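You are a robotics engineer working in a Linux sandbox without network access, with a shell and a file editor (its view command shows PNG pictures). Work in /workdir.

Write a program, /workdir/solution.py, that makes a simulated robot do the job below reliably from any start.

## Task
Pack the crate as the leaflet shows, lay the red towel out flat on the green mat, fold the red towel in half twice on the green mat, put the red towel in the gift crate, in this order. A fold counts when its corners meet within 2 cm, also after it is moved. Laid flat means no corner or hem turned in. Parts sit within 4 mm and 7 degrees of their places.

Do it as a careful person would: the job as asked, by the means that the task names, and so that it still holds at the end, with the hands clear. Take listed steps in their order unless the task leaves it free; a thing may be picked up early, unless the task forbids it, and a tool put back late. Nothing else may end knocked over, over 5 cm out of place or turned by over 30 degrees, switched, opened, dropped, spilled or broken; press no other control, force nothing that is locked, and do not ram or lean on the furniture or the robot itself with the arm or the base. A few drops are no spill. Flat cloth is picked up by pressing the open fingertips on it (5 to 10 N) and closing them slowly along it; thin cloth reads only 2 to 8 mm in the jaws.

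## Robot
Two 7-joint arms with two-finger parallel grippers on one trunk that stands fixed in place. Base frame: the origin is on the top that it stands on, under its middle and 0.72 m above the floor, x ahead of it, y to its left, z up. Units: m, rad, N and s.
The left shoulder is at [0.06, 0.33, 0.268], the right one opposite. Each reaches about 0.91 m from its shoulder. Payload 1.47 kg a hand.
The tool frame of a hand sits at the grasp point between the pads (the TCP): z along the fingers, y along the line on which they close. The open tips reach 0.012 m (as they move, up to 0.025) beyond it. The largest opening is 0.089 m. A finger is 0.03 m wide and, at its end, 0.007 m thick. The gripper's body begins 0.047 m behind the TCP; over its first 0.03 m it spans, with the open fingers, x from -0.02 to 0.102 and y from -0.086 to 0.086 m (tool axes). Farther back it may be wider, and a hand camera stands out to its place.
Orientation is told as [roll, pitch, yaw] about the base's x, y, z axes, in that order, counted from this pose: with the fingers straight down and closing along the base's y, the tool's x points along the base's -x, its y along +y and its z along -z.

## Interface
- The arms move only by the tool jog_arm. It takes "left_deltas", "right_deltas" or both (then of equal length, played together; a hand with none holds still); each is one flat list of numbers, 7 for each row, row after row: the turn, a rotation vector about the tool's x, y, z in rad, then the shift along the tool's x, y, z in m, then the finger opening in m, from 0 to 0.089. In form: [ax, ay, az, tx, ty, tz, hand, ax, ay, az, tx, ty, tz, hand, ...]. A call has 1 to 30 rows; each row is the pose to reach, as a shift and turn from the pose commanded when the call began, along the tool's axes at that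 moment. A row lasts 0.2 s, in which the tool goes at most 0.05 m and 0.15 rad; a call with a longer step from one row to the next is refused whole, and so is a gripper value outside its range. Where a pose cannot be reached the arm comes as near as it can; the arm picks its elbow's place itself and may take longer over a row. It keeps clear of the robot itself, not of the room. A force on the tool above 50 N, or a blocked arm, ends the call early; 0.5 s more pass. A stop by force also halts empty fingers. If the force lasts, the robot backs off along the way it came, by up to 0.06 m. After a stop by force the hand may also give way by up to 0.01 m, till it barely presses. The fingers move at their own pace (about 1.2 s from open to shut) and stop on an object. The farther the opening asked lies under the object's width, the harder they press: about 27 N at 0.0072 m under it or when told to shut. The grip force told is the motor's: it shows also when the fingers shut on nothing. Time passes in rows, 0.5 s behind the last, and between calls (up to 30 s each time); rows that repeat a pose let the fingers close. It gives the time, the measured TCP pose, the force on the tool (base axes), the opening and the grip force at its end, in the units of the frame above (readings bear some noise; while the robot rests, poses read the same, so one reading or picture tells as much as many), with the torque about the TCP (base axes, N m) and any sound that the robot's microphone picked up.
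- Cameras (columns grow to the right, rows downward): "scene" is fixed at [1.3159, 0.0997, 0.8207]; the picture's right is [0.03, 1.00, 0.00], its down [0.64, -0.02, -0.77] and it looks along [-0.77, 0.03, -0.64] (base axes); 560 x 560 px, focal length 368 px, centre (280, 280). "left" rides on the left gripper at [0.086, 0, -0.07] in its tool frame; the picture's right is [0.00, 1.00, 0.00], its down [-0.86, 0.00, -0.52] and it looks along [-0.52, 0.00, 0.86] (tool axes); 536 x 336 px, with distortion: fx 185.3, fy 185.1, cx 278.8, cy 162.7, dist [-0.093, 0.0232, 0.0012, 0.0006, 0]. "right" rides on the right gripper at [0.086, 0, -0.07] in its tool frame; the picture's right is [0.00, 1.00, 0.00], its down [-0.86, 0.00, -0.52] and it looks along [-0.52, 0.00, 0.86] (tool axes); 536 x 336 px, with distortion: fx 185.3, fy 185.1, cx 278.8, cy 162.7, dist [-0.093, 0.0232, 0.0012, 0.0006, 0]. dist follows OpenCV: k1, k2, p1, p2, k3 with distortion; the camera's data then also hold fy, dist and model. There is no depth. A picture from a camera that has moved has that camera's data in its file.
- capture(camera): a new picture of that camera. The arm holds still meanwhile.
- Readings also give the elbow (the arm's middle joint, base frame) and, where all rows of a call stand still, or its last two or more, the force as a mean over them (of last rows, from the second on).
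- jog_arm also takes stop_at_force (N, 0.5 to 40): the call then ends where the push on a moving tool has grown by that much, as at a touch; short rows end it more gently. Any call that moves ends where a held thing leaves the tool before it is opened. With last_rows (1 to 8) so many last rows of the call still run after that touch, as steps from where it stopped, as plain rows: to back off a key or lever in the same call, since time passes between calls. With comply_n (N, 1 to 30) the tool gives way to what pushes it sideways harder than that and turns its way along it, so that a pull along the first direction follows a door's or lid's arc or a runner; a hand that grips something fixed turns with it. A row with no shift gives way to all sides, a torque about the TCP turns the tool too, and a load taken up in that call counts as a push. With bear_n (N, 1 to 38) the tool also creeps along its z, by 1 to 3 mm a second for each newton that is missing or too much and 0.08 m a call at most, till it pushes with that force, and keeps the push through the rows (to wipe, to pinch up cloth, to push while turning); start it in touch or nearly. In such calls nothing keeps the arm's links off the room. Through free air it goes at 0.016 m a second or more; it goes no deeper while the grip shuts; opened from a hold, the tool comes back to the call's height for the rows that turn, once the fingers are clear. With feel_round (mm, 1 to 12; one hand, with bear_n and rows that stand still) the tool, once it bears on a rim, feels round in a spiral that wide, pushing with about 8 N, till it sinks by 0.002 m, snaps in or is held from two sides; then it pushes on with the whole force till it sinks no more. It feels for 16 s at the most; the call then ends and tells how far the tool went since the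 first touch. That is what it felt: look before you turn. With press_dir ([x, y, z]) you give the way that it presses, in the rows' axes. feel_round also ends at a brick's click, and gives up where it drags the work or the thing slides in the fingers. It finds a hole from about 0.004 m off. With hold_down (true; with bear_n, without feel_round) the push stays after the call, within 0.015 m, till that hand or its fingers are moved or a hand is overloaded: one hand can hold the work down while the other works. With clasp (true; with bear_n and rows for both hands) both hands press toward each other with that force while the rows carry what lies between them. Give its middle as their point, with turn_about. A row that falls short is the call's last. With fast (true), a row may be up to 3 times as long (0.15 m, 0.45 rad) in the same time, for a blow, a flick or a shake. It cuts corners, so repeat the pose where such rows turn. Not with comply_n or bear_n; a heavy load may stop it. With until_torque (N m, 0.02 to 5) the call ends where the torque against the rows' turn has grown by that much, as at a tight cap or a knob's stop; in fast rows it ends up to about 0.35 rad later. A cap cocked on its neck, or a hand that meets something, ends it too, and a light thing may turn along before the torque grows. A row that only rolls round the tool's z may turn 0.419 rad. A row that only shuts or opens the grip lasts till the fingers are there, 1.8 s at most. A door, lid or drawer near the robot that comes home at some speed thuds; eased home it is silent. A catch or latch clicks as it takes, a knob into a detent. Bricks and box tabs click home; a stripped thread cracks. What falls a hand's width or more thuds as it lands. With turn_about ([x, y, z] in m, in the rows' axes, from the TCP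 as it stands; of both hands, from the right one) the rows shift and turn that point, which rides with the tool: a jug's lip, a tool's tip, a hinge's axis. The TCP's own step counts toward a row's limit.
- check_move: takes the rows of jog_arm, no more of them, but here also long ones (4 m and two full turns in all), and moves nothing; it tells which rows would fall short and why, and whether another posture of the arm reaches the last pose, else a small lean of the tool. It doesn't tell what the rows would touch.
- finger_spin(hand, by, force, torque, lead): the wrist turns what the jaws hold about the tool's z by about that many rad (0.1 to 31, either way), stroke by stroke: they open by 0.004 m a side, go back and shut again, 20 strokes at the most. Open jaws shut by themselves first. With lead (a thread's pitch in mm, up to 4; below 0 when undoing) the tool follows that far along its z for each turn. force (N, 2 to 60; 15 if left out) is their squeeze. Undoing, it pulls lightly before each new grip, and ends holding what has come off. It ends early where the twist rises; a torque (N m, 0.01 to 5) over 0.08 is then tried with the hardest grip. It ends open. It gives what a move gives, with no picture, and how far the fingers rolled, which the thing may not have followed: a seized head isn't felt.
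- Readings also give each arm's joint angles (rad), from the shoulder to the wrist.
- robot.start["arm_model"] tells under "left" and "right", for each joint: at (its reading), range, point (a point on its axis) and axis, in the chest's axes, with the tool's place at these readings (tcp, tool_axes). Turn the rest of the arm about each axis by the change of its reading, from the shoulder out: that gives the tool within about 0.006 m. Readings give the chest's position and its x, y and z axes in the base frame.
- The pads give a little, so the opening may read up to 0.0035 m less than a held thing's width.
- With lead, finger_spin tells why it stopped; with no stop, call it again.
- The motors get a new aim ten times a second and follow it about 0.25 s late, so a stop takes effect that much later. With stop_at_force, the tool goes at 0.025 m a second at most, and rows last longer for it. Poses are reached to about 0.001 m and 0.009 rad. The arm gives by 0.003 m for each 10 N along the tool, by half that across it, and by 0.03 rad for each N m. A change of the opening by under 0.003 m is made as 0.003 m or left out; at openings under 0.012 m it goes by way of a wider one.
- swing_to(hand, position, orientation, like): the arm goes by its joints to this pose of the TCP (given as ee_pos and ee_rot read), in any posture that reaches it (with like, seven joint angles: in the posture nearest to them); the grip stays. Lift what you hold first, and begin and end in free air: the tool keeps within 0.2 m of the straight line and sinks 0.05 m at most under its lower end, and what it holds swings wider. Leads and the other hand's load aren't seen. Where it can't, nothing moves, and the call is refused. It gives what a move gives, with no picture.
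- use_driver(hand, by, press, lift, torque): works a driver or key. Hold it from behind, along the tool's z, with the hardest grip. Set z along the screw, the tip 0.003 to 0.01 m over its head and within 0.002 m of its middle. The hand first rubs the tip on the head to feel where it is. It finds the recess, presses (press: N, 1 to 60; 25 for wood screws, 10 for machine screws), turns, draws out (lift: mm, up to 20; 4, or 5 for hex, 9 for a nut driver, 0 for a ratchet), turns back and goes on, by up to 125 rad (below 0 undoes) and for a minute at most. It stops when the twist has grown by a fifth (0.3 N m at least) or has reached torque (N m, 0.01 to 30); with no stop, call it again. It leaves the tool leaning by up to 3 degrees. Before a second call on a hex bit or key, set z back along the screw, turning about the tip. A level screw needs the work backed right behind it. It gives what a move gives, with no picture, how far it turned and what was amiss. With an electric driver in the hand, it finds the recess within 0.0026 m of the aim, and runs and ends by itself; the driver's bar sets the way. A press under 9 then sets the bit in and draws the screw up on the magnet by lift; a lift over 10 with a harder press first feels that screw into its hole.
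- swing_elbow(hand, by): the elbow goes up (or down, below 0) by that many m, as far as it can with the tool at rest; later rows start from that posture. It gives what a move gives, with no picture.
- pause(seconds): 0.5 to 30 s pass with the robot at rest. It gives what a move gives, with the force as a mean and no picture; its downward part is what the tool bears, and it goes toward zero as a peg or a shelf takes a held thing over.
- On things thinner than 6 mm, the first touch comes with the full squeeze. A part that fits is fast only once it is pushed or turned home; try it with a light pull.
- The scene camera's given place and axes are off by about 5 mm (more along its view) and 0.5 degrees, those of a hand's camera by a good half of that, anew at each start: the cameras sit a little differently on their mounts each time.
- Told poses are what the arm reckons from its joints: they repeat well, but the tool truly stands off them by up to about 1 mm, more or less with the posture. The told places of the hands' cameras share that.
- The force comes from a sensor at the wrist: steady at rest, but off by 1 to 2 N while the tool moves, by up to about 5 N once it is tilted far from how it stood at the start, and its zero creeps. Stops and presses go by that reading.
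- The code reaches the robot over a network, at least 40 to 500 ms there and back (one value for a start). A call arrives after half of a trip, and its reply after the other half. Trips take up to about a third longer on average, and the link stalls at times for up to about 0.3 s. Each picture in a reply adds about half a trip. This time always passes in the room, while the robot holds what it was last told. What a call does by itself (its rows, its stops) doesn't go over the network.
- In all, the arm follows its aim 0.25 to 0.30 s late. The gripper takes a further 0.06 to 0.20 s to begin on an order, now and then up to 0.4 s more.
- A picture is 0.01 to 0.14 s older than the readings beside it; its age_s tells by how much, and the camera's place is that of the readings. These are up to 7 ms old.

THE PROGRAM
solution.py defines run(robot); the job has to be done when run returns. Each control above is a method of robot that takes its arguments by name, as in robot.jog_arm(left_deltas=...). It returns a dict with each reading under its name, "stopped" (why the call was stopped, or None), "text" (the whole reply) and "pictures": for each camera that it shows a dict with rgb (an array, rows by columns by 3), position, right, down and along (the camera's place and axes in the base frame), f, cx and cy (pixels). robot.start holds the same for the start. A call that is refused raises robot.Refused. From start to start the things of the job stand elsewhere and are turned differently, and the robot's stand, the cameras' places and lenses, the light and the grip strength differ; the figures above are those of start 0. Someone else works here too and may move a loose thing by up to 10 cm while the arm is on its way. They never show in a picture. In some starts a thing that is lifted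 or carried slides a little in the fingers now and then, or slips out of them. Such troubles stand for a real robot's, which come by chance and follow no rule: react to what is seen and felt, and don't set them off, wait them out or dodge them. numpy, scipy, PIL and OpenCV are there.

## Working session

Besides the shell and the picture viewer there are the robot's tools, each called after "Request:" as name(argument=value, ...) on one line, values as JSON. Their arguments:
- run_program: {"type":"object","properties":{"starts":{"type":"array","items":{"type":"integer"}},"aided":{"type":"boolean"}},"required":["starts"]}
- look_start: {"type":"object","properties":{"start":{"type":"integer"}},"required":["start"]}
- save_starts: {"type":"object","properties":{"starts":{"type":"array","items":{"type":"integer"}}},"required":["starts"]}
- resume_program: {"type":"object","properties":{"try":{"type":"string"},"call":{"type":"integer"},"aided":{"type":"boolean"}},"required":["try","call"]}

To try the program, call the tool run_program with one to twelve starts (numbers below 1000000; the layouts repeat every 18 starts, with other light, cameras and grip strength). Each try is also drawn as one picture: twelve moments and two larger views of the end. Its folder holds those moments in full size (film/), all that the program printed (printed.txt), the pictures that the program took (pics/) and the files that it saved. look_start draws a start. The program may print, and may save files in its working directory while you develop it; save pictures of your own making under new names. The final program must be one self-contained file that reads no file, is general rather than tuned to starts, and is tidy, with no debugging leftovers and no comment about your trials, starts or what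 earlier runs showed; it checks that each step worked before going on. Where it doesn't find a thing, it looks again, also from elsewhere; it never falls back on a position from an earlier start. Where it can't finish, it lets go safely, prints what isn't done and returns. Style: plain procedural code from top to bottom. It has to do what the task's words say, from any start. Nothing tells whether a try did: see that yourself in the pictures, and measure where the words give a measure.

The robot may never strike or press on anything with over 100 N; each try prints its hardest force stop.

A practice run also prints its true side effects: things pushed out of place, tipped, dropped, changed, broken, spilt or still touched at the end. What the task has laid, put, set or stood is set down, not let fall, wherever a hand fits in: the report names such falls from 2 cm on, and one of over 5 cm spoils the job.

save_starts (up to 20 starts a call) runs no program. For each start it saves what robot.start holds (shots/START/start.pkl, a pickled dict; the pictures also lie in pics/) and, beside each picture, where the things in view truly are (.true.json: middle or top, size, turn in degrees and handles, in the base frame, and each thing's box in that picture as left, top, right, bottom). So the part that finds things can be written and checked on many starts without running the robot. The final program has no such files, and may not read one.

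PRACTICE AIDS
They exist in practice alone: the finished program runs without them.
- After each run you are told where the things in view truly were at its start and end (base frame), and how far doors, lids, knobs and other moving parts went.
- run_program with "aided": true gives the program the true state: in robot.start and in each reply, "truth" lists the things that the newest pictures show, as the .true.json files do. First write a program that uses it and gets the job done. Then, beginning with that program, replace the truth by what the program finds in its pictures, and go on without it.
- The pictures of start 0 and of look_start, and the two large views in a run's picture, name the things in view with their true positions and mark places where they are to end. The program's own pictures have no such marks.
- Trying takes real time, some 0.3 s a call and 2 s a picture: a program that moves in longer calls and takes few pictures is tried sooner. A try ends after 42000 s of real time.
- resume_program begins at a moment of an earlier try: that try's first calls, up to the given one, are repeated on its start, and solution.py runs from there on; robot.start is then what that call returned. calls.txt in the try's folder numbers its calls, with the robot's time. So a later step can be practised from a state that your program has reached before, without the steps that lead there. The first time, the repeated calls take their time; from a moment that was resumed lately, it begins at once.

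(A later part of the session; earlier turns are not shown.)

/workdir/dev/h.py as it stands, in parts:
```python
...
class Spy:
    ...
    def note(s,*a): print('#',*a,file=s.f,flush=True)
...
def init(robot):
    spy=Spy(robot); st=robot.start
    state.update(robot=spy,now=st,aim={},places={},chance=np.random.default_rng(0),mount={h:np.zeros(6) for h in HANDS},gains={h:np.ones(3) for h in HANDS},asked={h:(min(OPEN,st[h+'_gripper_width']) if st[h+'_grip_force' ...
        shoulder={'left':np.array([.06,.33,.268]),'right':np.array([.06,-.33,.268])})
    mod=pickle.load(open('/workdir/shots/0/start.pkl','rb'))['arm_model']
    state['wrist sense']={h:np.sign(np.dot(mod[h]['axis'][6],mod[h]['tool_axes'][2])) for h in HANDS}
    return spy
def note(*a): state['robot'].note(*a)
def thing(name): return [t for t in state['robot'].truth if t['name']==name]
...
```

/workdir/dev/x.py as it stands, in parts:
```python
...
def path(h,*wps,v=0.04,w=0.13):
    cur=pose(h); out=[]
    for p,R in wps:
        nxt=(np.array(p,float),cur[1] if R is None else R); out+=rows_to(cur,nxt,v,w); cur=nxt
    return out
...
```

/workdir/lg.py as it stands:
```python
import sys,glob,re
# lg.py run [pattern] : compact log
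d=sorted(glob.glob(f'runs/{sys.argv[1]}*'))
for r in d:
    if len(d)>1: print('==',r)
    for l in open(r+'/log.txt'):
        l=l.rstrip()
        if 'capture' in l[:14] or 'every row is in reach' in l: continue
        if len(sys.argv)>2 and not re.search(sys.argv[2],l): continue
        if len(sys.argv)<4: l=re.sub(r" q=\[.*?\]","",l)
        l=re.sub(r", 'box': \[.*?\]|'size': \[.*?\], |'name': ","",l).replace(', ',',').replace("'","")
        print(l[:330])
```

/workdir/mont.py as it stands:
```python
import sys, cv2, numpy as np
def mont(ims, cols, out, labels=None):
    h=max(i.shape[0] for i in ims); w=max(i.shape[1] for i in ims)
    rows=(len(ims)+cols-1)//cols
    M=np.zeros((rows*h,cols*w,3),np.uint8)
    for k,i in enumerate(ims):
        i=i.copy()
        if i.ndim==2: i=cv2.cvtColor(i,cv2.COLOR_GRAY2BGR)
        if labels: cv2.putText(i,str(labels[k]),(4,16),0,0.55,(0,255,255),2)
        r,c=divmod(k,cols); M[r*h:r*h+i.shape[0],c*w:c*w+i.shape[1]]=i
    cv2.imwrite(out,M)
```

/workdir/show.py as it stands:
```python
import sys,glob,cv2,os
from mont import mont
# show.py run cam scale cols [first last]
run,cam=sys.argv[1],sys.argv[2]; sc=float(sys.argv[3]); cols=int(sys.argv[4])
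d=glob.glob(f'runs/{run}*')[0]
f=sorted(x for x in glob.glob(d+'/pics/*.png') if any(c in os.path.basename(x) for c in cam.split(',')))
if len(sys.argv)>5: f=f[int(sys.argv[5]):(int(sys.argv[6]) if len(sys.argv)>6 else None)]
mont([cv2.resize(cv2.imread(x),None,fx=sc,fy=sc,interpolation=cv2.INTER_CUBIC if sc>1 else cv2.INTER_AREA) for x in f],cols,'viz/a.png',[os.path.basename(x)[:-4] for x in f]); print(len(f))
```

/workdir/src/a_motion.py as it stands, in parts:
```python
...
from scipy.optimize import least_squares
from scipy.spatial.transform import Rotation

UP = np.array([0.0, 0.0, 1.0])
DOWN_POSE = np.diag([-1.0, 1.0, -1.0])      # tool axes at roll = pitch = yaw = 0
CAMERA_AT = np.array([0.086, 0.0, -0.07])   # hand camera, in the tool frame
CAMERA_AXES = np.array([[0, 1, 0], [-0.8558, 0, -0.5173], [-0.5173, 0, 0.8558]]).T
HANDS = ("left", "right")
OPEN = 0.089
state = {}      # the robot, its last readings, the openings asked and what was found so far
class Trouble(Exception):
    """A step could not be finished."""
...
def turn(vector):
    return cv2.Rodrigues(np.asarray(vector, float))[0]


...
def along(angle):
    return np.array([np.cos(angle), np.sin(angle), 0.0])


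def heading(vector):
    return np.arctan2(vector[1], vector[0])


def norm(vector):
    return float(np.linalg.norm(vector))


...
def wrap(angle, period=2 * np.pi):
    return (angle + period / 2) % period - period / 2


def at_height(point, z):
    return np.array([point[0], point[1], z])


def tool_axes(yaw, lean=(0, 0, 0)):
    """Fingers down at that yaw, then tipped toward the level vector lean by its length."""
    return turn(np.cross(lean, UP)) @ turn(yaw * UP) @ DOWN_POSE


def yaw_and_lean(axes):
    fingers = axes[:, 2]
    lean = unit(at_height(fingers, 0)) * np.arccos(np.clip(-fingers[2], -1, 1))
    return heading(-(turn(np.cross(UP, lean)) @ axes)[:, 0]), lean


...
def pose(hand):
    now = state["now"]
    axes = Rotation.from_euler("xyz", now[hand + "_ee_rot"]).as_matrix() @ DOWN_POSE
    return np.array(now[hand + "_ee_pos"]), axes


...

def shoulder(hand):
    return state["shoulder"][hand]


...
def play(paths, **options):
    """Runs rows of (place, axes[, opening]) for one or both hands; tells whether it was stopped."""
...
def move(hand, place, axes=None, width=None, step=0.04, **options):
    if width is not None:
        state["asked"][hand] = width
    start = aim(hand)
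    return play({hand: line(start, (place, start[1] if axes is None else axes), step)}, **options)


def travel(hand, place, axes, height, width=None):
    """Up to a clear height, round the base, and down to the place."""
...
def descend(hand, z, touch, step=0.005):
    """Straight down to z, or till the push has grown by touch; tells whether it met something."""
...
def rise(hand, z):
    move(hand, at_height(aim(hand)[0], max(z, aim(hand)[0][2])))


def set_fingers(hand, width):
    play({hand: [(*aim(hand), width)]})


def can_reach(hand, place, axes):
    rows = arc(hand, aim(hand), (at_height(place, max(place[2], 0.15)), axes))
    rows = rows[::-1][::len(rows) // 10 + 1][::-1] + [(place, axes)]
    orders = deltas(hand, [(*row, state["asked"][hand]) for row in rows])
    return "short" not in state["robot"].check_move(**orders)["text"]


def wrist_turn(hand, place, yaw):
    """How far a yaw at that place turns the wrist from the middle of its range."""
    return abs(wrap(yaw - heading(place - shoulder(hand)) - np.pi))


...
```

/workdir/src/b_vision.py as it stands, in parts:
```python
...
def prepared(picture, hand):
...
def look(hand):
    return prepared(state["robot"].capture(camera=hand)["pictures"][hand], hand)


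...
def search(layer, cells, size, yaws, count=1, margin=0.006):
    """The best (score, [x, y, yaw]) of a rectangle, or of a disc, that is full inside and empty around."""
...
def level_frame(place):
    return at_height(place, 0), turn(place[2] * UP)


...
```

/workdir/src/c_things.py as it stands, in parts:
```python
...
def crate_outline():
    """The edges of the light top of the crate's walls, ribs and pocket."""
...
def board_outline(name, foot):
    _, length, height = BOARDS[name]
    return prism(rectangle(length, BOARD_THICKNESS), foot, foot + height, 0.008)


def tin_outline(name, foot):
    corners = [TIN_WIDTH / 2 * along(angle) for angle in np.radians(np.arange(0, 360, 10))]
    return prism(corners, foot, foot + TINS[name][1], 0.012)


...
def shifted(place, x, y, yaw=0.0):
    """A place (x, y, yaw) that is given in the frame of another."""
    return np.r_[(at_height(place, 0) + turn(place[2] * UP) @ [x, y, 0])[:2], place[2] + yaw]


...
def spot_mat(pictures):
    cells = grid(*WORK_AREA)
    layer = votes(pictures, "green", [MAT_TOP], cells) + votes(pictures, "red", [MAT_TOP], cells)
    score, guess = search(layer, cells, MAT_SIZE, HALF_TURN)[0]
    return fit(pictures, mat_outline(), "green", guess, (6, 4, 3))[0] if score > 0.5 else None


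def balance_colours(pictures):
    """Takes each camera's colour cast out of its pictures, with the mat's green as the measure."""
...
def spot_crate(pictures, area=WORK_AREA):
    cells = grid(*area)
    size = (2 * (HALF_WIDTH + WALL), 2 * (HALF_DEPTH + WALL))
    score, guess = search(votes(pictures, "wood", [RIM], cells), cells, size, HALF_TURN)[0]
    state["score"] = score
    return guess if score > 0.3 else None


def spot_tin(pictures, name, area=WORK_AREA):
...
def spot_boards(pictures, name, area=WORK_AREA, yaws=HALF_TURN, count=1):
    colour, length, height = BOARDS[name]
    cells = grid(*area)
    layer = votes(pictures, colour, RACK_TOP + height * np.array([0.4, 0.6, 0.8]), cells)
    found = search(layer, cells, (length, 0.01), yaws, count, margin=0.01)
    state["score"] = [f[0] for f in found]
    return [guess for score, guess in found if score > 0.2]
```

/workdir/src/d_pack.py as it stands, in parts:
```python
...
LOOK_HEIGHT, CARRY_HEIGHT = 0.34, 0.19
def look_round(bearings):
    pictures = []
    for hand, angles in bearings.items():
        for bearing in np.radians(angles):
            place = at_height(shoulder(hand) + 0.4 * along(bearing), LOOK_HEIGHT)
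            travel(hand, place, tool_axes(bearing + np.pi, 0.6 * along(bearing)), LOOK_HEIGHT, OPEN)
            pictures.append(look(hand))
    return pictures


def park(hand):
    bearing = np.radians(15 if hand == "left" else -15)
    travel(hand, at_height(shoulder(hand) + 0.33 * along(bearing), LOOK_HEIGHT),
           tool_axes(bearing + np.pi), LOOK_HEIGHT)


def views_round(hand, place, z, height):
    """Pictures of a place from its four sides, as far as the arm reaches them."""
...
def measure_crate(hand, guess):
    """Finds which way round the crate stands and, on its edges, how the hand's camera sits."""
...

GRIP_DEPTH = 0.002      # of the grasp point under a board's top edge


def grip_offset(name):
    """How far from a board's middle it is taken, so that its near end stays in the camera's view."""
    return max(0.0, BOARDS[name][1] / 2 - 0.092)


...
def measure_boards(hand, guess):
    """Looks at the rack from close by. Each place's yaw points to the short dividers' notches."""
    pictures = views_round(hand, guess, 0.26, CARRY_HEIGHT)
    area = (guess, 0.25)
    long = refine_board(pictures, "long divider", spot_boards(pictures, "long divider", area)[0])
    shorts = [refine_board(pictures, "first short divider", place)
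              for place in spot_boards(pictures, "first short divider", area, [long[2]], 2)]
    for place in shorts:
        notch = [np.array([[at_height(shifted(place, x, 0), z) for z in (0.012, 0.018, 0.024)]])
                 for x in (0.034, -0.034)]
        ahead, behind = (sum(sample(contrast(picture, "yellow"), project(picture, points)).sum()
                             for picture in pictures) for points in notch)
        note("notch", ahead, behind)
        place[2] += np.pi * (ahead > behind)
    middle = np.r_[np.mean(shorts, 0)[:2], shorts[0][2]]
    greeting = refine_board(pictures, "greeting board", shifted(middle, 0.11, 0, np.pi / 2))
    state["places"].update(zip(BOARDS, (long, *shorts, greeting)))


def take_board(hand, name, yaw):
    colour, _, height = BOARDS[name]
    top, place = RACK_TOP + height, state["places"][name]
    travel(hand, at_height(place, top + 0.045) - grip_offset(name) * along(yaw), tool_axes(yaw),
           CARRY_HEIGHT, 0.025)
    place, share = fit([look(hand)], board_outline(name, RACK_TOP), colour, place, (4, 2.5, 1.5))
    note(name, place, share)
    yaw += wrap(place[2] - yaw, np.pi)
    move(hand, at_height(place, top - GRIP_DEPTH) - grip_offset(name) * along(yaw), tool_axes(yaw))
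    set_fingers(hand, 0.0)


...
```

View /workdir/viz/a.png

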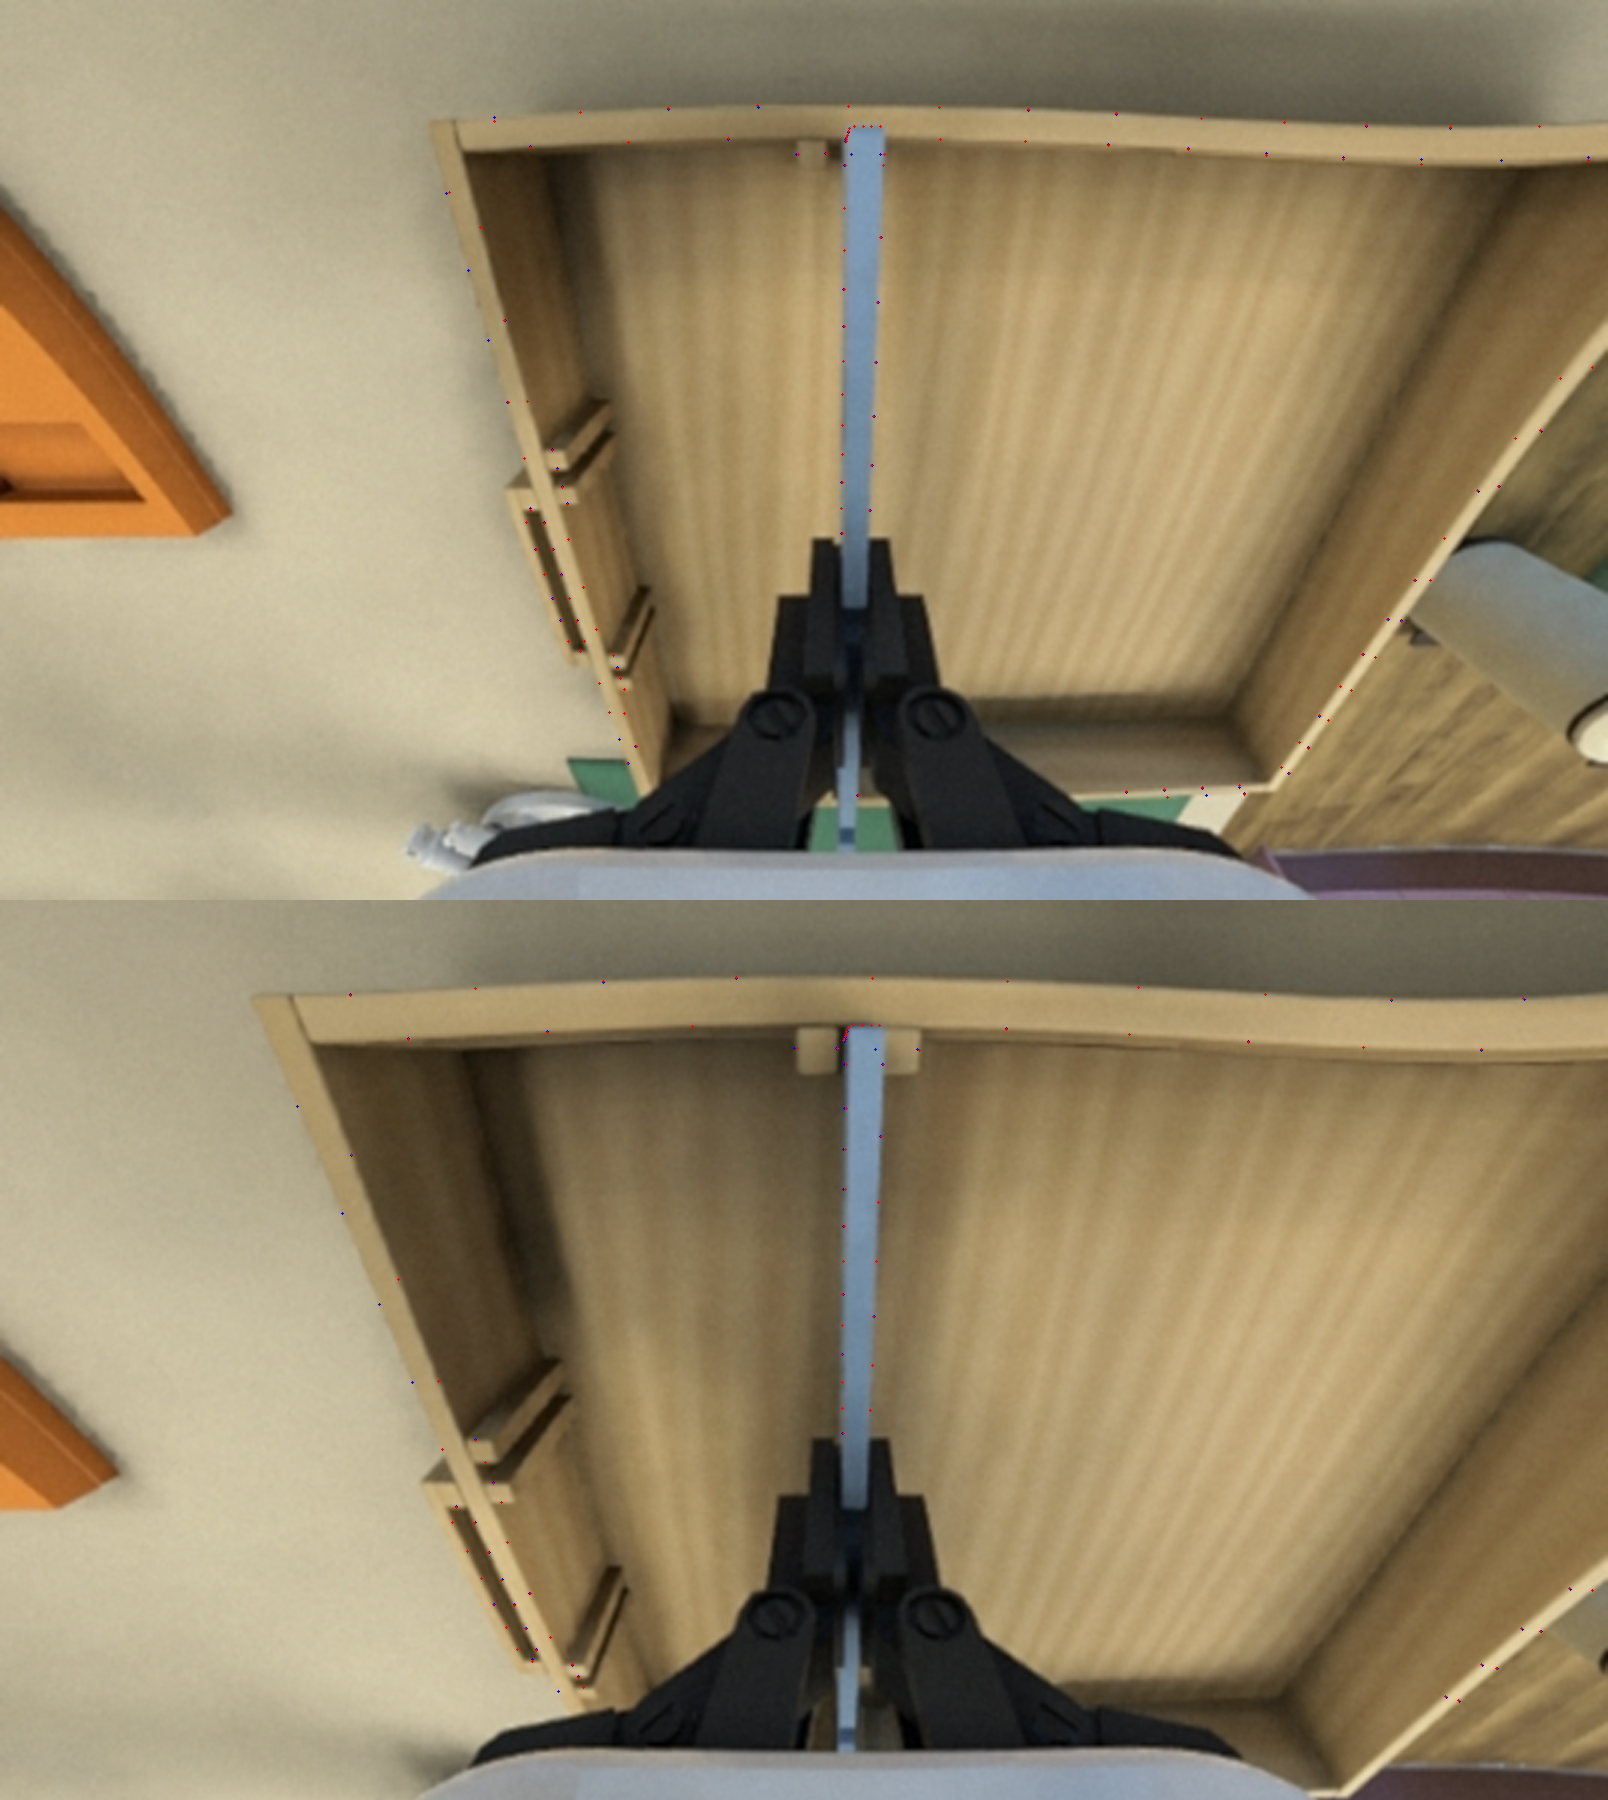

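```bash
cd /workdir && cat > dev/t3.py <<'E'
from dev.off import *
import re
name='long divider'; rows=[]
for l in open('runs/023_start0/log.txt'):
    if l.startswith('# TRIAL'):
        err=np.array(eval(re.search(r'\(.*?\)',l).group(0)))*1e-3; a=re.findall(r'\[(.*?)\]',l); hold=np.array(a[0].split(),float)*1e-3; c=np.array(a[1].split(),float)*1e-3
        t0=shifted(c,*PLACES[name]); t0[2]=wrap(t0[2]); t=shifted(t0,*err)
    elif l.startswith('# foot'):
        foot=float(l.split()[2]); aside=t+np.array(re.search(r'\[(.*?)\]',l).group(1).split(),float)*1e-3
        p=np.array(eval(re.search(r'p=(\[.*?\])',prev).group(1))); r=eval(re.search(r'r=(\[.*?\])',prev).group(1))
        ax=Rotation.from_euler('xyz',r).as_matrix()@DOWN_POSE
        o=p+ax@[hold[0],hold[1],-GRIP_DEPTH]; bx=ax@DOWN_POSE@turn(hold[2]*UP)
        res=[]
        for ref in(aside,t0):
            to,tax=level_frame(ref); e=np.array([(o+bx@[x,0,-0.05]-to)@tax-[x,0,RIM] for x in(-0.117,0.117)])*1e3; res+=[e[0,0],e[0,1],e[1,1]]
        rows.append([foot*1e3]+res+list(np.array(eval(re.search(r'T=(\[.*?\])',prev).group(1)))@ax)[1:2]+[eval(re.search(r'F=(\[.*?\])',prev).group(1))[2]])
    elif 'jog' in l: prev=l
R=np.array(rows); print('exec mean',R[:,1:4].mean(0),'std',R[:,1:4].std(0))
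print('foot  x near far (vs nominal)  Ty Fz')
for r in R[:60]: print(np.round(r[[0,4,5,6,7,8]],2).tolist())
E
python -m dev.t3
```

```text
exec mean [-0.0101 -0.0086 -0.0134] std [0.4422 0.4731 0.5512]
foot  x near far (vs nominal)  Ty Fz
[42.0, -0.24, -1.29, -2.5, 0.08, 0.6]
[41.7, -0.11, -1.16, 0.21, 0.11, 0.5]
[41.4, 0.46, -1.21, -0.07, 0.03, -0.4]
[41.1, 0.47, 1.58, 0.84, 0.08, 0.7]
[42.1, -0.36, 0.15, -0.58, 0.06, 0.3]
[42.1, -1.64, -0.28, -1.01, 0.06, 0.5]
[41.9, -0.3, -0.34, -1.08, -0.04, 0.4]
[41.3, 0.21, 1.5, 0.76, 0.1, 0.8]
[41.8, 1.35, -1.67, -0.3, 0.04, 0.0]
[41.6, 1.45, 0.89, -0.32, 0.07, 0.7]
[42.4, -0.58, -1.36, -0.22, -0.07, 0.5]
[43.7, -1.58, 0.74, -0.47, 0.01, -0.4]
[5.3, 0.49, -0.03, 1.11, -0.01, 0.1]
[41.8, 0.25, -0.42, -0.16, -0.09, 0.5]
[5.0, -0.67, 0.22, 0.48, 0.07, 0.5]
[41.8, 0.28, -0.29, -0.01, -0.06, 0.5]
[42.1, 0.4, -0.92, -0.64, 0.06, -0.1]
[5.1, -0.05, 0.9, 1.41, 0.08, 0.6]
[41.9, 0.48, -0.06, 0.29, 0.05, 0.2]
[5.0, -0.44, 0.15, 0.5, 0.1, 0.5]
[41.8, 0.13, -0.38, 0.03, 0.04, -0.4]
[5.0, 0.59, 0.79, 0.5, 0.06, 0.0]
[42.3, 0.0, -0.18, -0.22, 0.09, 0.7]
[41.5, -0.78, -0.15, 0.04, 0.04, -0.2]
[42.0, -0.73, -0.07, 0.13, 0.06, 0.4]
[41.9, 0.69, -0.06, 0.13, 0.05, 0.6]
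[41.2, -0.57, -1.8, 0.26, 0.05, 0.7]
[41.9, 0.12, 0.03, -0.01, 0.01, -0.3]
[41.1, 1.04, 0.71, 0.67, -0.01, -0.2]
[41.8, -1.87, -0.18, 1.89, -0.01, 0.0]
[42.1, 0.52, -1.62, 0.45, 0.06, 0.6]
[41.6, -1.25, -1.83, 0.24, 0.06, 0.8]
[5.0, -0.02, 1.96, 1.68, 0.03, 0.3]
[5.1, -0.34, 1.21, 1.49, 0.03, 0.4]
[41.7, 0.27, -1.04, 1.0, -0.01, 0.0]
[41.6, -0.25, -0.32, 0.09, -0.15, 1.1]
[41.6, -1.83, -0.98, 1.53, 0.08, 0.8]
[41.7, 0.7, -2.26, 0.25, 0.02, 0.1]
[41.9, 0.41, 0.0, 2.51, 0.04, 0.4]
[41.5, -0.63, -0.99, 1.52, 0.08, 0.5]
[41.8, 0.46, -0.69, -0.52, -0.14, 0.6]
[41.9, -1.26, -0.3, 2.68, 0.01, -0.2]
[41.8, -0.5, -2.85, 0.13, 0.03, 0.3]
[41.4, -1.42, -1.93, 1.05, 0.04, 0.5]
[41.4, -2.91, -0.15, 0.72, 0.08, 0.8]
[41.2, 0.37, -1.59, 1.38, 0.01, 0.5]
[41.3, 0.56, -1.88, 1.1, 0.07, 0.3]
[42.7, 1.08, -1.61, 3.24, -0.03, -0.3]
[41.8, 1.48, -1.19, 1.79, -0.01, 0.8]
[41.1, -2.44, -0.02, 0.15, 0.04, 0.5]
[40.9, -1.38, 0.05, 0.22, 0.08, 0.8]
[42.6, -0.5, -2.63, -0.59, -0.04, 0.0]
[42.0, 0.83, 0.05, 2.56, -0.03, -0.3]
[41.7, -0.39, -0.49, 4.13, 0.06, 0.5]
[41.5, -2.31, 0.54, 3.05, 0.03, 0.6]
[42.1, 1.12, -1.32, 1.19, 0.01, -0.1]
[40.9, 0.94, 1.03, -0.44, -0.1, 0.3]
[41.8, -0.86, -1.89, 0.62, 0.06, 0.7]
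[5.2, 0.04, -0.84, -0.43, 0.04, 0.4]
[41.7, -0.11, 1.09, -0.83, -0.01, -0.4]
```

```bash
cd /workdir && cat > dev/t3.py <<'E'
import numpy as np
rng=np.random.default_rng(1)
def sig(x): return 1/(1+np.exp(-np.clip(x,-30,30)))
def enter(d,soft):  # d[...,3]= along, near, far
    return sig((0.8+d[...,0])/soft)*sig((0.7-abs(d[...,1]))/soft), sig((0.8-d[...,0])/soft)*sig((0.7-abs(d[...,2]))/soft)
def draw(n,s): 
    e=rng.normal(size=(n,3))*s; return np.c_[e[:,0]*.8,e[:,1]*.85+e[:,2]*.5,e[:,1]*.85-e[:,2]*.5]
for s in(0.4,0.8):
  for mode in('random','bayes','torque'):
    res=[]
    P=draw(500,0.8); a,b=enter(P[:,None]-P[None],0.28); K=a*b
    for t in range(600):
        bias=draw(1,s)[0]; w=np.ones(len(P))
        for k in range(1,200):
            aim=rng.normal(size=3)*min(0.3+0.1*k,1.0)*(k>1) if mode=='random' else P[np.argmax(K@w)]
            got=aim+rng.normal(size=3)*0.48; a,b=enter(got-bias,0.01)
            if a>.5 and b>.5: break
            pa,pb=enter(got+rng.normal(size=3)*0.15-P,0.15)
            w*=(1-0.95*pa*pb) if mode=='bayes' else (0.05+0.9*(pa if a>.5 else 1-pa))*(0.05+0.9*(pb if b>.5 else 1-pb))
        res.append(k)
    print(s,mode,np.mean(res).round(1),np.percentile(res,[50,90,99]))
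E
python -m dev.t3
```

```text
0.4 random 4.7 [ 2. 13. 31.]
0.4 bayes 2.4 [ 2.  5. 14.]
0.4 torque 2.2 [2. 4. 8.]
0.8 random 16.9 [  6.    39.   180.19]
0.8 bayes 8.7 [ 4.   21.   64.02]
0.8 torque 3.8 [ 3.    8.   15.01]
```

```bash
cd /workdir && sed -i "s/for mode in('random','bayes','torque')/for mode in('caught','torque')/; s/w\*=(1-0.95\*pa\*pb) if mode=='bayes' else/w*=(1-0.95*pa*(a<.5))*(1-0.95*pb*(b<.5)) if mode=='caught' else/" dev/t3.py && python -m dev.t3
```

```text
0.4 caught 2.2 [2. 5. 9.]
0.4 torque 2.0 [2. 4. 6.]
0.8 caught 4.3 [ 3.  9. 21.]
0.8 torque 3.7 [ 3.  7. 11.]
```

```bash
cd /workdir && python - <<'E'
s=open('src/a_motion.py').read()
s=s.replace("from scipy.spatial.transform import Rotation\n","from scipy.spatial.transform import Rotation\nfrom scipy.special import expit\n")
s=s.replace('''def shoulder(hand):''','''def wrench(hand):
    return np.array([state["now"][hand + "_force"], state["now"][hand + "_ft_torque"]])


def shoulder(hand):''')
open('src/a_motion.py','w').write(s)
s=open('src/d_pack.py').read()
s=s[:s.index('def take_board')]+'''def place_in_crate(name):
    return shifted(state["crate"], *PLACES[name])


def follow_crate(hand):
    """Measures the crate from where the hand is; if it has been moved, finds it again from above."""
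    picture = look(hand)
    place, share = fit([picture], crate_outline(), "wood", state["crate"], (7, 5, 3, 2, 1.5))
    note("crate", place * 1e3, round(share, 2))
    if share > 0.5:
        state["crate"] = place
        return picture
    raise Trouble("the crate was lost")


def board_yaws(hand, name):
    """The yaws for taking a board and for putting it in that turn the wrist least."""
    source, goal = state["places"][name], place_in_crate(name)
    pairs = [(source[2] + a, goal[2] + b) for a in (0, np.pi) for b in (0, np.pi) if a == b or "short" not in name]
    return min(pairs, key=lambda pair: max(wrist_turn(hand, at_height(place, 0), yaw)
                                           for place, yaw in zip((source, goal), pair)))


def take_board(hand, name, yaw):
    colour, _, height = BOARDS[name]
    top, place = RACK_TOP + height, state["places"][name]
    travel(hand, at_height(place, top + 0.045) - grip_offset(name) * along(yaw), tool_axes(yaw),
           CARRY_HEIGHT, 0.025)
    place, share = fit([look(hand)], board_outline(name, RACK_TOP), colour, place, (4, 2.5, 1.5))
    note(name, place, share)
    yaw += wrap(place[2] - yaw, np.pi)
    move(hand, at_height(place, top + 0.03) - grip_offset(name) * along(yaw), tool_axes(yaw))
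    if descend(hand, top - GRIP_DEPTH, 4.0):
        raise Trouble(f"the fingers met something at the {name}")
    set_fingers(hand, 0.0)


def held_frame(picture):
    """The frame of a held thing's top, from its place (x, y, yaw) in the fingers."""
    axes = picture["told"][1] @ CAMERA_AXES.T
    place = picture["told"][0] - axes @ CAMERA_AT

    def frame(hold):
        return place + axes @ [hold[0], hold[1], -GRIP_DEPTH], axes @ DOWN_POSE @ turn(hold[2] * UP)
    return frame


def grip_pose(place, hold, z):
    """The hand's pose that brings the middle of a held board over a place (x, y, yaw)."""
    axes = tool_axes(place[2] - hold[2])
    return at_height(place, z) - axes @ [hold[0], hold[1], 0], axes


def entering(gaps, softness):
    """The chance of each end to enter its slot, for a board that is off by (along, across, skew)."""
    ends = np.array([-1, 1])
    lengthwise, across = gaps[..., :1] * ends, np.abs(gaps[..., 1:2] + gaps[..., 2:] * ends)
    return expit((PLAY - lengthwise) / softness) * expit((PLAY - across) / softness)


def slide_in(hand, name, place, hold):
    """Lowers a held board to the crate's floor. Each end that catches tells where its slot is not."""
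    _, length, height = BOARDS[name]
    foot = height - GRIP_DEPTH
    slots = state["chance"].normal(size=(500, 3)) * [0.0007, 0.0007, 0.0004 if name in DIVIDERS else 0.0001]
    suits, belief = entering(slots[:, None] - slots, 0.0003).prod(-1), np.ones(len(slots))
    z = aim(hand)[0][2] - 0.006
    for _ in range(25):
        x, y, skew = slots[np.argmax(suits @ belief)]
        play({hand: [(at_height(aim(hand)[0], z + 0.003), aim(hand)[1]),
                     grip_pose(shifted(place, x, y, 2 * skew / length), hold, z + 0.003)]})
        unloaded = wrench(hand)
        descend(hand, FLOOR + foot - 0.004, 1.8, step=0.0015)
        tcp, axes = pose(hand)
        z = tcp[2]
        off = (tcp + axes @ [hold[0], hold[1], foot] - at_height(place, 0)) @ turn(place[2] * UP)
        off[2] = wrap(yaw_and_lean(axes)[0] + hold[2] - place[2]) * length / 2
        if z - foot < FLOOR + 0.012:
            note("IN", name, round(z - foot, 4), off * 1e3)
            return True
        move(hand, aim(hand)[0] - 0.002 * UP, step=0.001)
        push, torque = (wrench(hand) - unloaded) @ axes
        if push[2] < -1.0:
            contact = hold[0] - (foot * push[0] - torque[1]) / push[2]
            caught = contact * np.array([-1, 1]) > -0.27 * length
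            belief *= (1 - 0.95 * caught * entering(off - slots, 0.00015)).prod(-1)
            note("foot", round(z - foot, 4), off * 1e3, round(push[2], 1), round(contact, 3))
    return False


def put_board(hand, name, yaw):
    colour, _, height = BOARDS[name]
    hold, z = np.array([-grip_offset(name), 0, 0]), FLOOR + 0.05 + 0.012 + height - GRIP_DEPTH

    def goal():
        place = place_in_crate(name)
        return np.r_[place[:2], yaw + wrap(place[2] - yaw, np.pi)]

    travel(hand, *grip_pose(goal(), hold, z), CARRY_HEIGHT)
    picture = follow_crate(hand)
    hold, share = fit([picture], board_outline(name, -height), colour, hold, (6, 3, 1.5), held_frame(picture))
    note("hold", hold * 1e3, share, thing(name.replace("first ", "").replace("second ", "")))
    if not slide_in(hand, name, goal(), hold):
        raise Trouble(f"the {name} did not go in")
    set_fingers(hand, 0.012)
    rise(hand, z)


# ---------------------------------------------------------------- tins

TIN_GRIP_DEPTH = 0.004


def leaning(yaw, lean):
    """Fingers down, tipped toward the camera's side, so that the hand's body stays high."""
    return tool_axes(yaw, -lean * along(yaw))


def tin_grip(hand, name):
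    """A yaw and lean that reach a tin and keep the open fingers off its neighbours."""
    place = at_height(state["places"][name], TINS[name][1] - TIN_GRIP_DEPTH)
    others = [at_height(other, place[2]) for key, other in state["places"].items() if key != name]
    out = place - shoulder(hand)

    def cost(grip):
        tips = [place + side * 0.05 * along(grip[0] + np.pi / 2) for side in (-1, 1)]
        room = min([0.075] + [norm(tip - other) for tip in tips for other in others])
        return grip[1] + 0.1 * wrist_turn(hand, place, grip[0]) - 40 * room

    grips = [(heading(out) + np.pi + aside, lean) for aside in np.radians(np.arange(-90, 91, 15))
             for lean in (0.0, 0.2, 0.4, 0.6) if norm(out[:2]) < 0.7 + 0.27 * lean * np.cos(aside)]
    for yaw, lean in sorted(grips, key=cost)[:12]:
        if can_reach(hand, place, leaning(yaw, lean)):
            return yaw, lean
    raise Trouble(f"the {name} is out of reach")


def take_tin(hand, name):
    colour, height = TINS[name]
    yaw, lean = tin_grip(hand, name)
    axes, place = leaning(yaw, lean), state["places"][name]
    travel(hand, at_height(place, height) - 0.07 * axes[:, 2], axes, CARRY_HEIGHT, OPEN)
    picture = look(hand)
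    place, share = fit([picture], tin_outline(name, 0.0), colour, place[:2], (14, 8, 4, 2), round_frame)
    note(name, place, share, yaw, lean, thing(name))
    grip = at_height(place, height - TIN_GRIP_DEPTH)
    move(hand, grip - 0.04 * axes[:, 2], width=0.075)
    if move(hand, grip, step=0.005, stop_at_force=4.0):
        raise Trouble(f"the fingers met something at the {name}")
    set_fingers(hand, TIN_WIDTH - 0.008)
    del state["places"][name]
    return lean


def round_frame(place):
    return at_height(place, 0), np.eye(3)


def put_tin(hand, name, lean):
    colour, height = TINS[name]
    seated = FLOOR + height - TIN_GRIP_DEPTH
    goal = at_height(place_in_crate(name), seated)
    yaws = sorted(state["crate"][2] + np.pi / 2 * np.arange(4), key=lambda yaw: wrist_turn(hand, goal, yaw))
    yaw = next(yaw for yaw in yaws if can_reach(hand, goal, leaning(yaw, lean)))
    axes = leaning(yaw, lean)
    travel(hand, goal + 0.07 * UP, axes, CARRY_HEIGHT)
    picture = follow_crate(hand)
    tcp = held_frame(picture)(np.zeros(3))[0]
    place, share = fit([picture], tin_outline(name, tcp[2] - GRIP_DEPTH + TIN_GRIP_DEPTH - height), colour, tcp[:2], (6, 3, 2), round_frame)
    note(name, "held", (place - tcp[:2]) * 1e3, share, yaw, thing(name))
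    goal = at_height(place_in_crate(name), seated)
    move(hand, goal + 0.06 * UP)
    descend(hand, seated - 0.004, 3.0, step=0.003)
    set_fingers(hand, TIN_WIDTH + 0.006)
    rise(hand, seated + 0.06)
'''
s=s.replace('''GRIP_DEPTH = 0.002      # of the grasp point under a board's top edge
''','''GRIP_DEPTH = 0.002      # of the grasp point under a board's top edge
PLAY = 0.00075          # of a board in its slot, to each side
''')
open('src/d_pack.py','w').write(s)
E
cat > solution.py <<'E'
import sys; sys.path.insert(0,'/workdir')
from dev.h import *
def run(robot):
    r=init(robot); h='left'
    P=[prepared(robot.start['pictures'][k],k) for k in HANDS]+look_round({'right':[20]}); park('right')
    P+=look_round({'left':[-30,15,60,105]})
    state['mat']=spot_mat(P); P=balance_colours(P)
    for n in TINS: state['places'][n]=spot_tin(P,n,((0.5,0.0),0.45))
    measure_crate(h,spot_crate(P))
    name='long divider'; g=spot_boards(P,name)[0]; sh=spot_boards(P,'first short divider',(g,0.2),[g[2]],2)
    measure_boards(h,np.r_[(g[:2]+np.mean(sh,0)[:2])/2,g[2]])
    for name in PLACES:
        if name in BOARDS:
            a,b=board_yaws(h,name); take_board(h,name,a); del state['places'][name]; put_board(h,name,b)
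        else: put_tin(h,name,take_tin(h,name))
    views_round(h,state['crate'],0.27,0.2)
    pickle.dump({k:state[k] for k in('crate','mount','gains','mat','places')},open('state.pkl','wb'))
    park(h)
E
```

```text
(no output)
```

Request:
run_program(starts=[0], aided=true)

```text
start 0: the program crashed; ended at 493 s after 231 calls; force stops 0; side effects: gc sign is still touched; picture: runs/024_start0/film.png
truly, at the start (base frame, m): long divider middle [0.544, 0.057, 0.031], turned -135.0 degrees; short divider middle [0.47, 0.067, 0.031], turned -135.0 degrees; short divider middle [0.428, 0.11, 0.031], turned -135.0 degrees; greeting board middle [0.527, 0.166, 0.049], turned 135.0 degrees; tea tin middle [0.68, 0.007, 0.035], turned -120.0 degrees; candle tin middle [0.754, 0.131, 0.031], turned 161.0 degrees; cocoa tin middle [0.668, 0.228, 0.033], turned 122.0 degrees; red towel middle [0.336, 0.376, 0.029], its own corners [[0.353, 0.35, 0.004], [0.265, 0.429, 0.004], [0.355, 0.317, 0.061], [0.426, 0.28, 0.004]], 21% lying open; green mat top [0.29, 0.368, 0.003], turned 135.0 degrees; gift crate top [0.064, 0.686, 0.005], turned 135.0 degrees; gift crate leaflet middle [0.383, -0.143, 0.133], turned 133.0 degrees
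truly, at the end (base frame, m): long divider middle [-0.004, 0.619, 0.03], turned -45.0 degrees; short divider middle [-0.001, 0.567, 0.03], turned -135.0 degrees; short divider middle [-0.056, 0.622, 0.03], turned -136.0 degrees; greeting board middle [-0.066, 0.558, 0.085], turned -37.0 degrees; tea tin middle [0.024, 0.533, 0.04], turned 41.0 degrees; candle tin middle [-0.034, 0.59, 0.036], turned -48.0 degrees; cocoa tin middle [-0.088, 0.646, 0.038], turned -94.0 degrees; red towel middle [0.336, 0.376, 0.029], its own corners [[0.353, 0.35, 0.004], [0.265, 0.429, 0.004], [0.355, 0.317, 0.061], [0.426, 0.28, 0.004]], 21% lying open; green mat top [0.29, 0.368, 0.003], turned 135.0 degrees; gift crate top [0.065, 0.687, 0.005], turned 135.0 degrees; gift crate middle [0.033, 0.656, 0.021], turned 135.0 degrees; square stamp middle [-0.29, 0.375, 0.016], turned -33.0 degrees; oblong stamp middle [-0.346, 0.431, 0.016], turned 25.0 degrees; gift crate leaflet middle [0.383, -0.143, 0.133], turned 133.0 degrees
Traceback (most recent call last):
  File "solution.py", line 14, in run
    a,b=board_yaws(h,name); take_board(h,name,a); del state['places'][name]; put_board(h,name,b)
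                                                                             ~~~~~~~~~^^^^^^^^^^
  File "src", line 759, in put_board
dev.h.Trouble: the greeting board did not go in
```

```bash
cd /workdir && python lg.py 024 '^#|check|swing' | cut -c1-220; tail -5 runs/024*/printed.txt
```

```text
5 swing t=18.0 (1) l n=0 p=[0.4058,0.13,0.34] r=[0.0,0.595,2.62] F=[-0.1,0.1,0.1] T=[0.0,0.03,0.02] w=0.0888 g=0.0 {by: 0.3} [left hand out of reach,approached as far as the arm can: row 1]
10 swing t=25.8 (1) l n=0 p=[0.261,0.6767,0.3384] r=[0.007,0.597,-2.092] F=[0.1,0.1,0.1] T=[-0.06,0.01,0.01] w=0.0888 g=0.0 {by: 0.3} [left hand out of reach,approached as far as the arm can: row 1]
13 swing t=30.3 (1) l n=0 p=[-0.0429,0.7165,0.3406] r=[0.003,0.604,-1.305] F=[-0.2,0.2,0.4] T=[-0.08,-0.07,-0.02] w=0.0888 g=0.1 {by: 0.3} [left hand out of reach,approached as far as the arm can: row 1]
20 swing t=44.2 (1) l n=0 p=[-0.0005,0.6196,0.1845] r=[-0.002,0.348,-2.36] F=[-0.2,0.2,0.1] T=[-0.05,-0.02,-0.01] w=0.0888 g=0.1 {by: 0.3} [left hand out of reach,approached as far as the arm can: row 1]
24 swing t=50.8 (1) l n=0 p=[0.0798,0.6196,0.1347] r=[-0.004,0.349,-0.787] F=[0.0,0.2,0.1] T=[-0.04,-0.02,0.0] w=0.0888 g=0.0 {by: 0.3} [left hand out of reach,approached as far as the arm can: row 1]
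# crate [0.0354 0.657  5.4919] 0.9759615384615384 [-2.5924  2.1763 -5.2167  0.8843  0.5435  1.5794] 4
29 check_move left hand would fall short: row 10,11 (row 10: joint 7 at its end (1 is at the shoulder); short by 0.008 m and 0.454 rad; another posture of the arm reaches the last pose)
33 swing t=69.4 (1) l n=0 p=[0.4577,0.1169,0.1947] r=[-0.002,0.349,2.358] F=[-0.1,-0.1,0.0] T=[0.02,0.02,0.01] w=0.0888 g=0.1 {by: 0.3} [left hand out of reach,approached as far as the arm can: row 1]
37 swing t=75.8 (1) l n=0 p=[0.4571,0.0359,0.1453] r=[0.003,0.349,-2.353] F=[-0.1,-0.1,0.0] T=[-0.01,-0.02,0.0] w=0.0888 g=0.0 {by: 0.3} [left hand out of reach,approached as far as the arm can: row 1]
# long divider [0.5445 0.0563 0.7802] 0.9041095890410958
# first short divider [0.4274 0.1109 0.7985] 0.7976190476190477
# first short divider [0.4707 0.0677 0.7824] 0.7976190476190477
# notch 232.35016 329.2508
# notch 329.11697 371.11243
# greeting board [0.527  0.165  2.3367] 0.6931818181818182
40 swing t=80.8 (1) l n=0 p=[0.5626,0.0737,0.1011] r=[-0.004,0.004,-2.361] F=[0.2,0.1,0.0] T=[-0.01,0.04,0.01] w=0.0244 g=0.1 {by: 0.3} [left hand out of reach,approached as far as the arm can: row 1]
# long divider [0.5439 0.0564 0.7785] 1.0
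# crate [  35.6442  656.6471 5490.7893] 0.94
# hold [-25.0506   0.4313  -3.8651] 1.0 [{long divider,centre: [-0.004,0.619,0.091],yaw: -45.0,tilt: 0,foot_top_z: [0.065,0.116]}]
# foot 0.0414 [ 0.3712  0.0728 -0.5229] -2.4 0.102
# IN long divider 0.005 [-0.3753  1.2392  0.6471]
# first short divider [0.4281 0.1096 0.7747] 0.9285714285714286
63 swing t=141.7 (2) l n=0 p=[-0.0554,0.6211,0.1133] r=[0.002,0.0,-2.362] F=[-0.3,0.1,0.1] T=[-0.01,-0.03,0.0] w=0.0039 g=24.9 {by: 0.3} [left hand out of reach,approached as far as the arm can: row 1]
# crate [  35.4901  656.7172 5488.7364] 0.94
# hold [-0.8289  1.2441 21.5966] 0.6956521739130435 [{short divider,centre: [0.47,0.067,0.031],yaw: -135.0,tilt: 0,foot_top_z: [0.006,0.056]},{short divider,centre: [-0.056,0.621,0.09],yaw: -135.0,tilt: 0,foot_top_z: [0.
# foot 0.042 [ 0.3662 -0.5036 -0.183 ] -5.2 0.034
# foot 0.0421 [-0.2441  0.1822  0.169 ] -4.0 0.058
# foot 0.0418 [-0.3189 -0.2575 -0.271 ] -5.0 0.035
# foot 0.0419 [-0.8631  0.6447  0.213 ] -5.3 0.037
# foot 0.0415 [-0.9829 -0.637  -0.183 ] -4.2 0.023
# IN first short divider 0.0053 [-0.2381  1.1504  0.477 ]
86 swing t=190.4 (1) l n=0 p=[0.4703,0.0673,0.1031] r=[0.005,-0.002,-2.36] F=[0.1,0.2,0.0] T=[-0.02,0.03,-0.01] w=0.0248 g=0.0 {by: 0.3} [left hand out of reach,approached as far as the arm can: row 1]
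# second short divider [0.4701 0.0669 0.771 ] 0.7857142857142857
93 swing t=207.1 (2) l n=0 p=[-0.0008,0.5664,0.1152] r=[0.002,0.003,-2.365] F=[0.2,0.1,0.0] T=[-0.01,0.03,0.0] w=0.0039 g=24.6 {by: 0.3} [left hand out of reach,approached as far as the arm can: row 1]
# crate [  35.9396  657.0731 5489.144 ] 0.78
# hold [-0.0625  0.5648  5.7195] 0.8571428571428571 [{short divider,centre: [-0.001,0.566,0.092],yaw: -135.0,tilt: 0,foot_top_z: [0.067,0.117]},{short divider,centre: [-0.056,0.622,0.03],yaw: -136.0,tilt: 0,foot_top_z: [
# foot 0.0415 [ 0.5742 -0.5818 -0.1077] -5.2 0.037
# IN second short divider 0.0051 [-0.6627  0.1716  0.2443]
# tea tin [0.6808 0.0059] 0.5416666666666666 2.668236611754879 0.0 [{tea tin,centre: [0.68,0.007,0.035],yaw: -120.0,tilt: 0,foot_top_z: [0.0,0.07]}]
# crate [  35.7205  657.2415 5490.9381] 0.81
# tea tin held [ 1.9712 -2.0577] 0.5806451612903226 5.4891439583618675 [{tea tin,centre: [0.024,0.532,0.112],yaw: 41.0,tilt: 0,foot_top_z: [0.077,0.147]}]
# candle tin [0.7543 0.131 ] 0.8478260869565217 2.8642573144400627 0.2 [{candle tin,centre: [0.754,0.131,0.031],yaw: 161.0,tilt: 0,foot_top_z: [0.0,0.062]}]
# crate [  34.893   657.0463 5489.8612] 0.84
# candle tin held [-0.9465  0.3459] 0.6071428571428571 5.490938105251042 [{candle tin,centre: [-0.033,0.588,0.106],yaw: -48.0,tilt: 0,foot_top_z: [0.075,0.137]}]
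# cocoa tin [0.6682 0.2283] 0.8125 2.9858396728385017 0.0 [{cocoa tin,centre: [0.668,0.228,0.033],yaw: 122.0,tilt: 0,foot_top_z: [0.0,0.066]}]
# crate [  35.6374  657.5326 5490.1638] 0.77
# cocoa tin held [ 1.8107 -2.0974] 0.5862068965517241 5.489861191059266 [{cocoa tin,centre: [-0.089,0.645,0.108],yaw: -94.0,tilt: 0,foot_top_z: [0.075,0.141]}]
# greeting board [0.5267 0.1661 2.3496] 0.9318181818181818
155 swing t=372.4 (2) l n=0 p=[-0.0676,0.5569,0.1487] r=[0.002,-0.003,-0.787] F=[-0.2,0.4,0.0] T=[-0.05,-0.03,0.0] w=0.0039 g=24.7 {by: 0.3} [left hand out of reach,approached as far as the arm can: row 1]
# crate [  36.4844  657.4595 5490.698 ] 0.88
# hold [  -1.1556   -1.4071 -151.9058] 0.3684210526315789 [{greeting board,centre: [-0.067,0.557,0.109],yaw: -45.0,tilt: 0,foot_top_z: [0.066,0.152]}]
# foot 0.0418 [-0.2437 -0.166  -0.1516] -4.8 0.034
# foot 0.0413 [-0.1935  1.3783 -0.0957] -4.6 -0.012
# foot 0.0415 [-0.1107 -0.3657 -0.0956] -4.7 -0.003
# foot 0.0412 [0.3781 0.1554 0.1003] -5.3 0.005
# foot 0.0417 [-1.0728 -0.7555  0.1003] -4.2 0.003
# foot 0.0413 [ 1.1661 -1.3684  0.1001] -5.6 -0.022
# foot 0.0413 [-0.1756  0.1617 -0.1517] -5.3 -0.017
# foot 0.0413 [-0.0037  0.9015  0.0443] -5.3 0.032
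# foot 0.0414 [ 0.6341 -1.2255  0.0443] -4.7 0.018
# foot 0.0415 [-1.1738  1.2124  0.0443] -5.2 -0.02
# foot 0.0412 [-0.5538 -1.5754 -0.2077] -4.4 -0.012
# foot 0.041 [-0.417   0.986   0.1003] -5.2 -0.014
# foot 0.041 [0.7886 0.4996 0.1003] -3.9 0.023
# foot 0.0411 [ 0.5768  2.1354 -0.1517] -4.5 -0.015
# foot 0.0412 [ 0.3871 -1.1174  0.1003] -4.6 -0.021
# foot 0.041 [-0.8818  1.6532 -0.1517] -5.3 -0.0
# foot 0.041 [-1.2258  0.3072 -0.1517] -5.0 -0.026
# foot 0.0411 [1.4253 0.1979 0.1003] -4.6 -0.026
# foot 0.0412 [ 2.3992 -1.8359  0.1004] -5.3 0.011
# foot 0.041 [ 1.4985 -0.441   0.0443] -5.4 -0.037
# foot 0.0411 [ 1.4087 -0.9609  0.0443] -4.4 -0.031
# foot 0.0409 [ 1.3454 -0.003  -0.1796] -4.9 0.017
# foot 0.0409 [-2.2327  1.0421  0.0444] -5.6 -0.016
# foot 0.0411 [0.454  0.7812 0.1004] -5.5 -0.022
# foot 0.0409 [-0.0095 -1.639  -0.1796] -5.5 0.01
  File "solution.py", line 14, in run
    a,b=board_yaws(h,name); take_board(h,name,a); del state['places'][name]; put_board(h,name,b)
                                                                             ~~~~~~~~~^^^^^^^^^^
  File "src", line 759, in put_board
dev.h.Trouble: the greeting board did not go in
```

```bash
cd /workdir && python show.py 024 left 1.0 3 12
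```

```text
13
```

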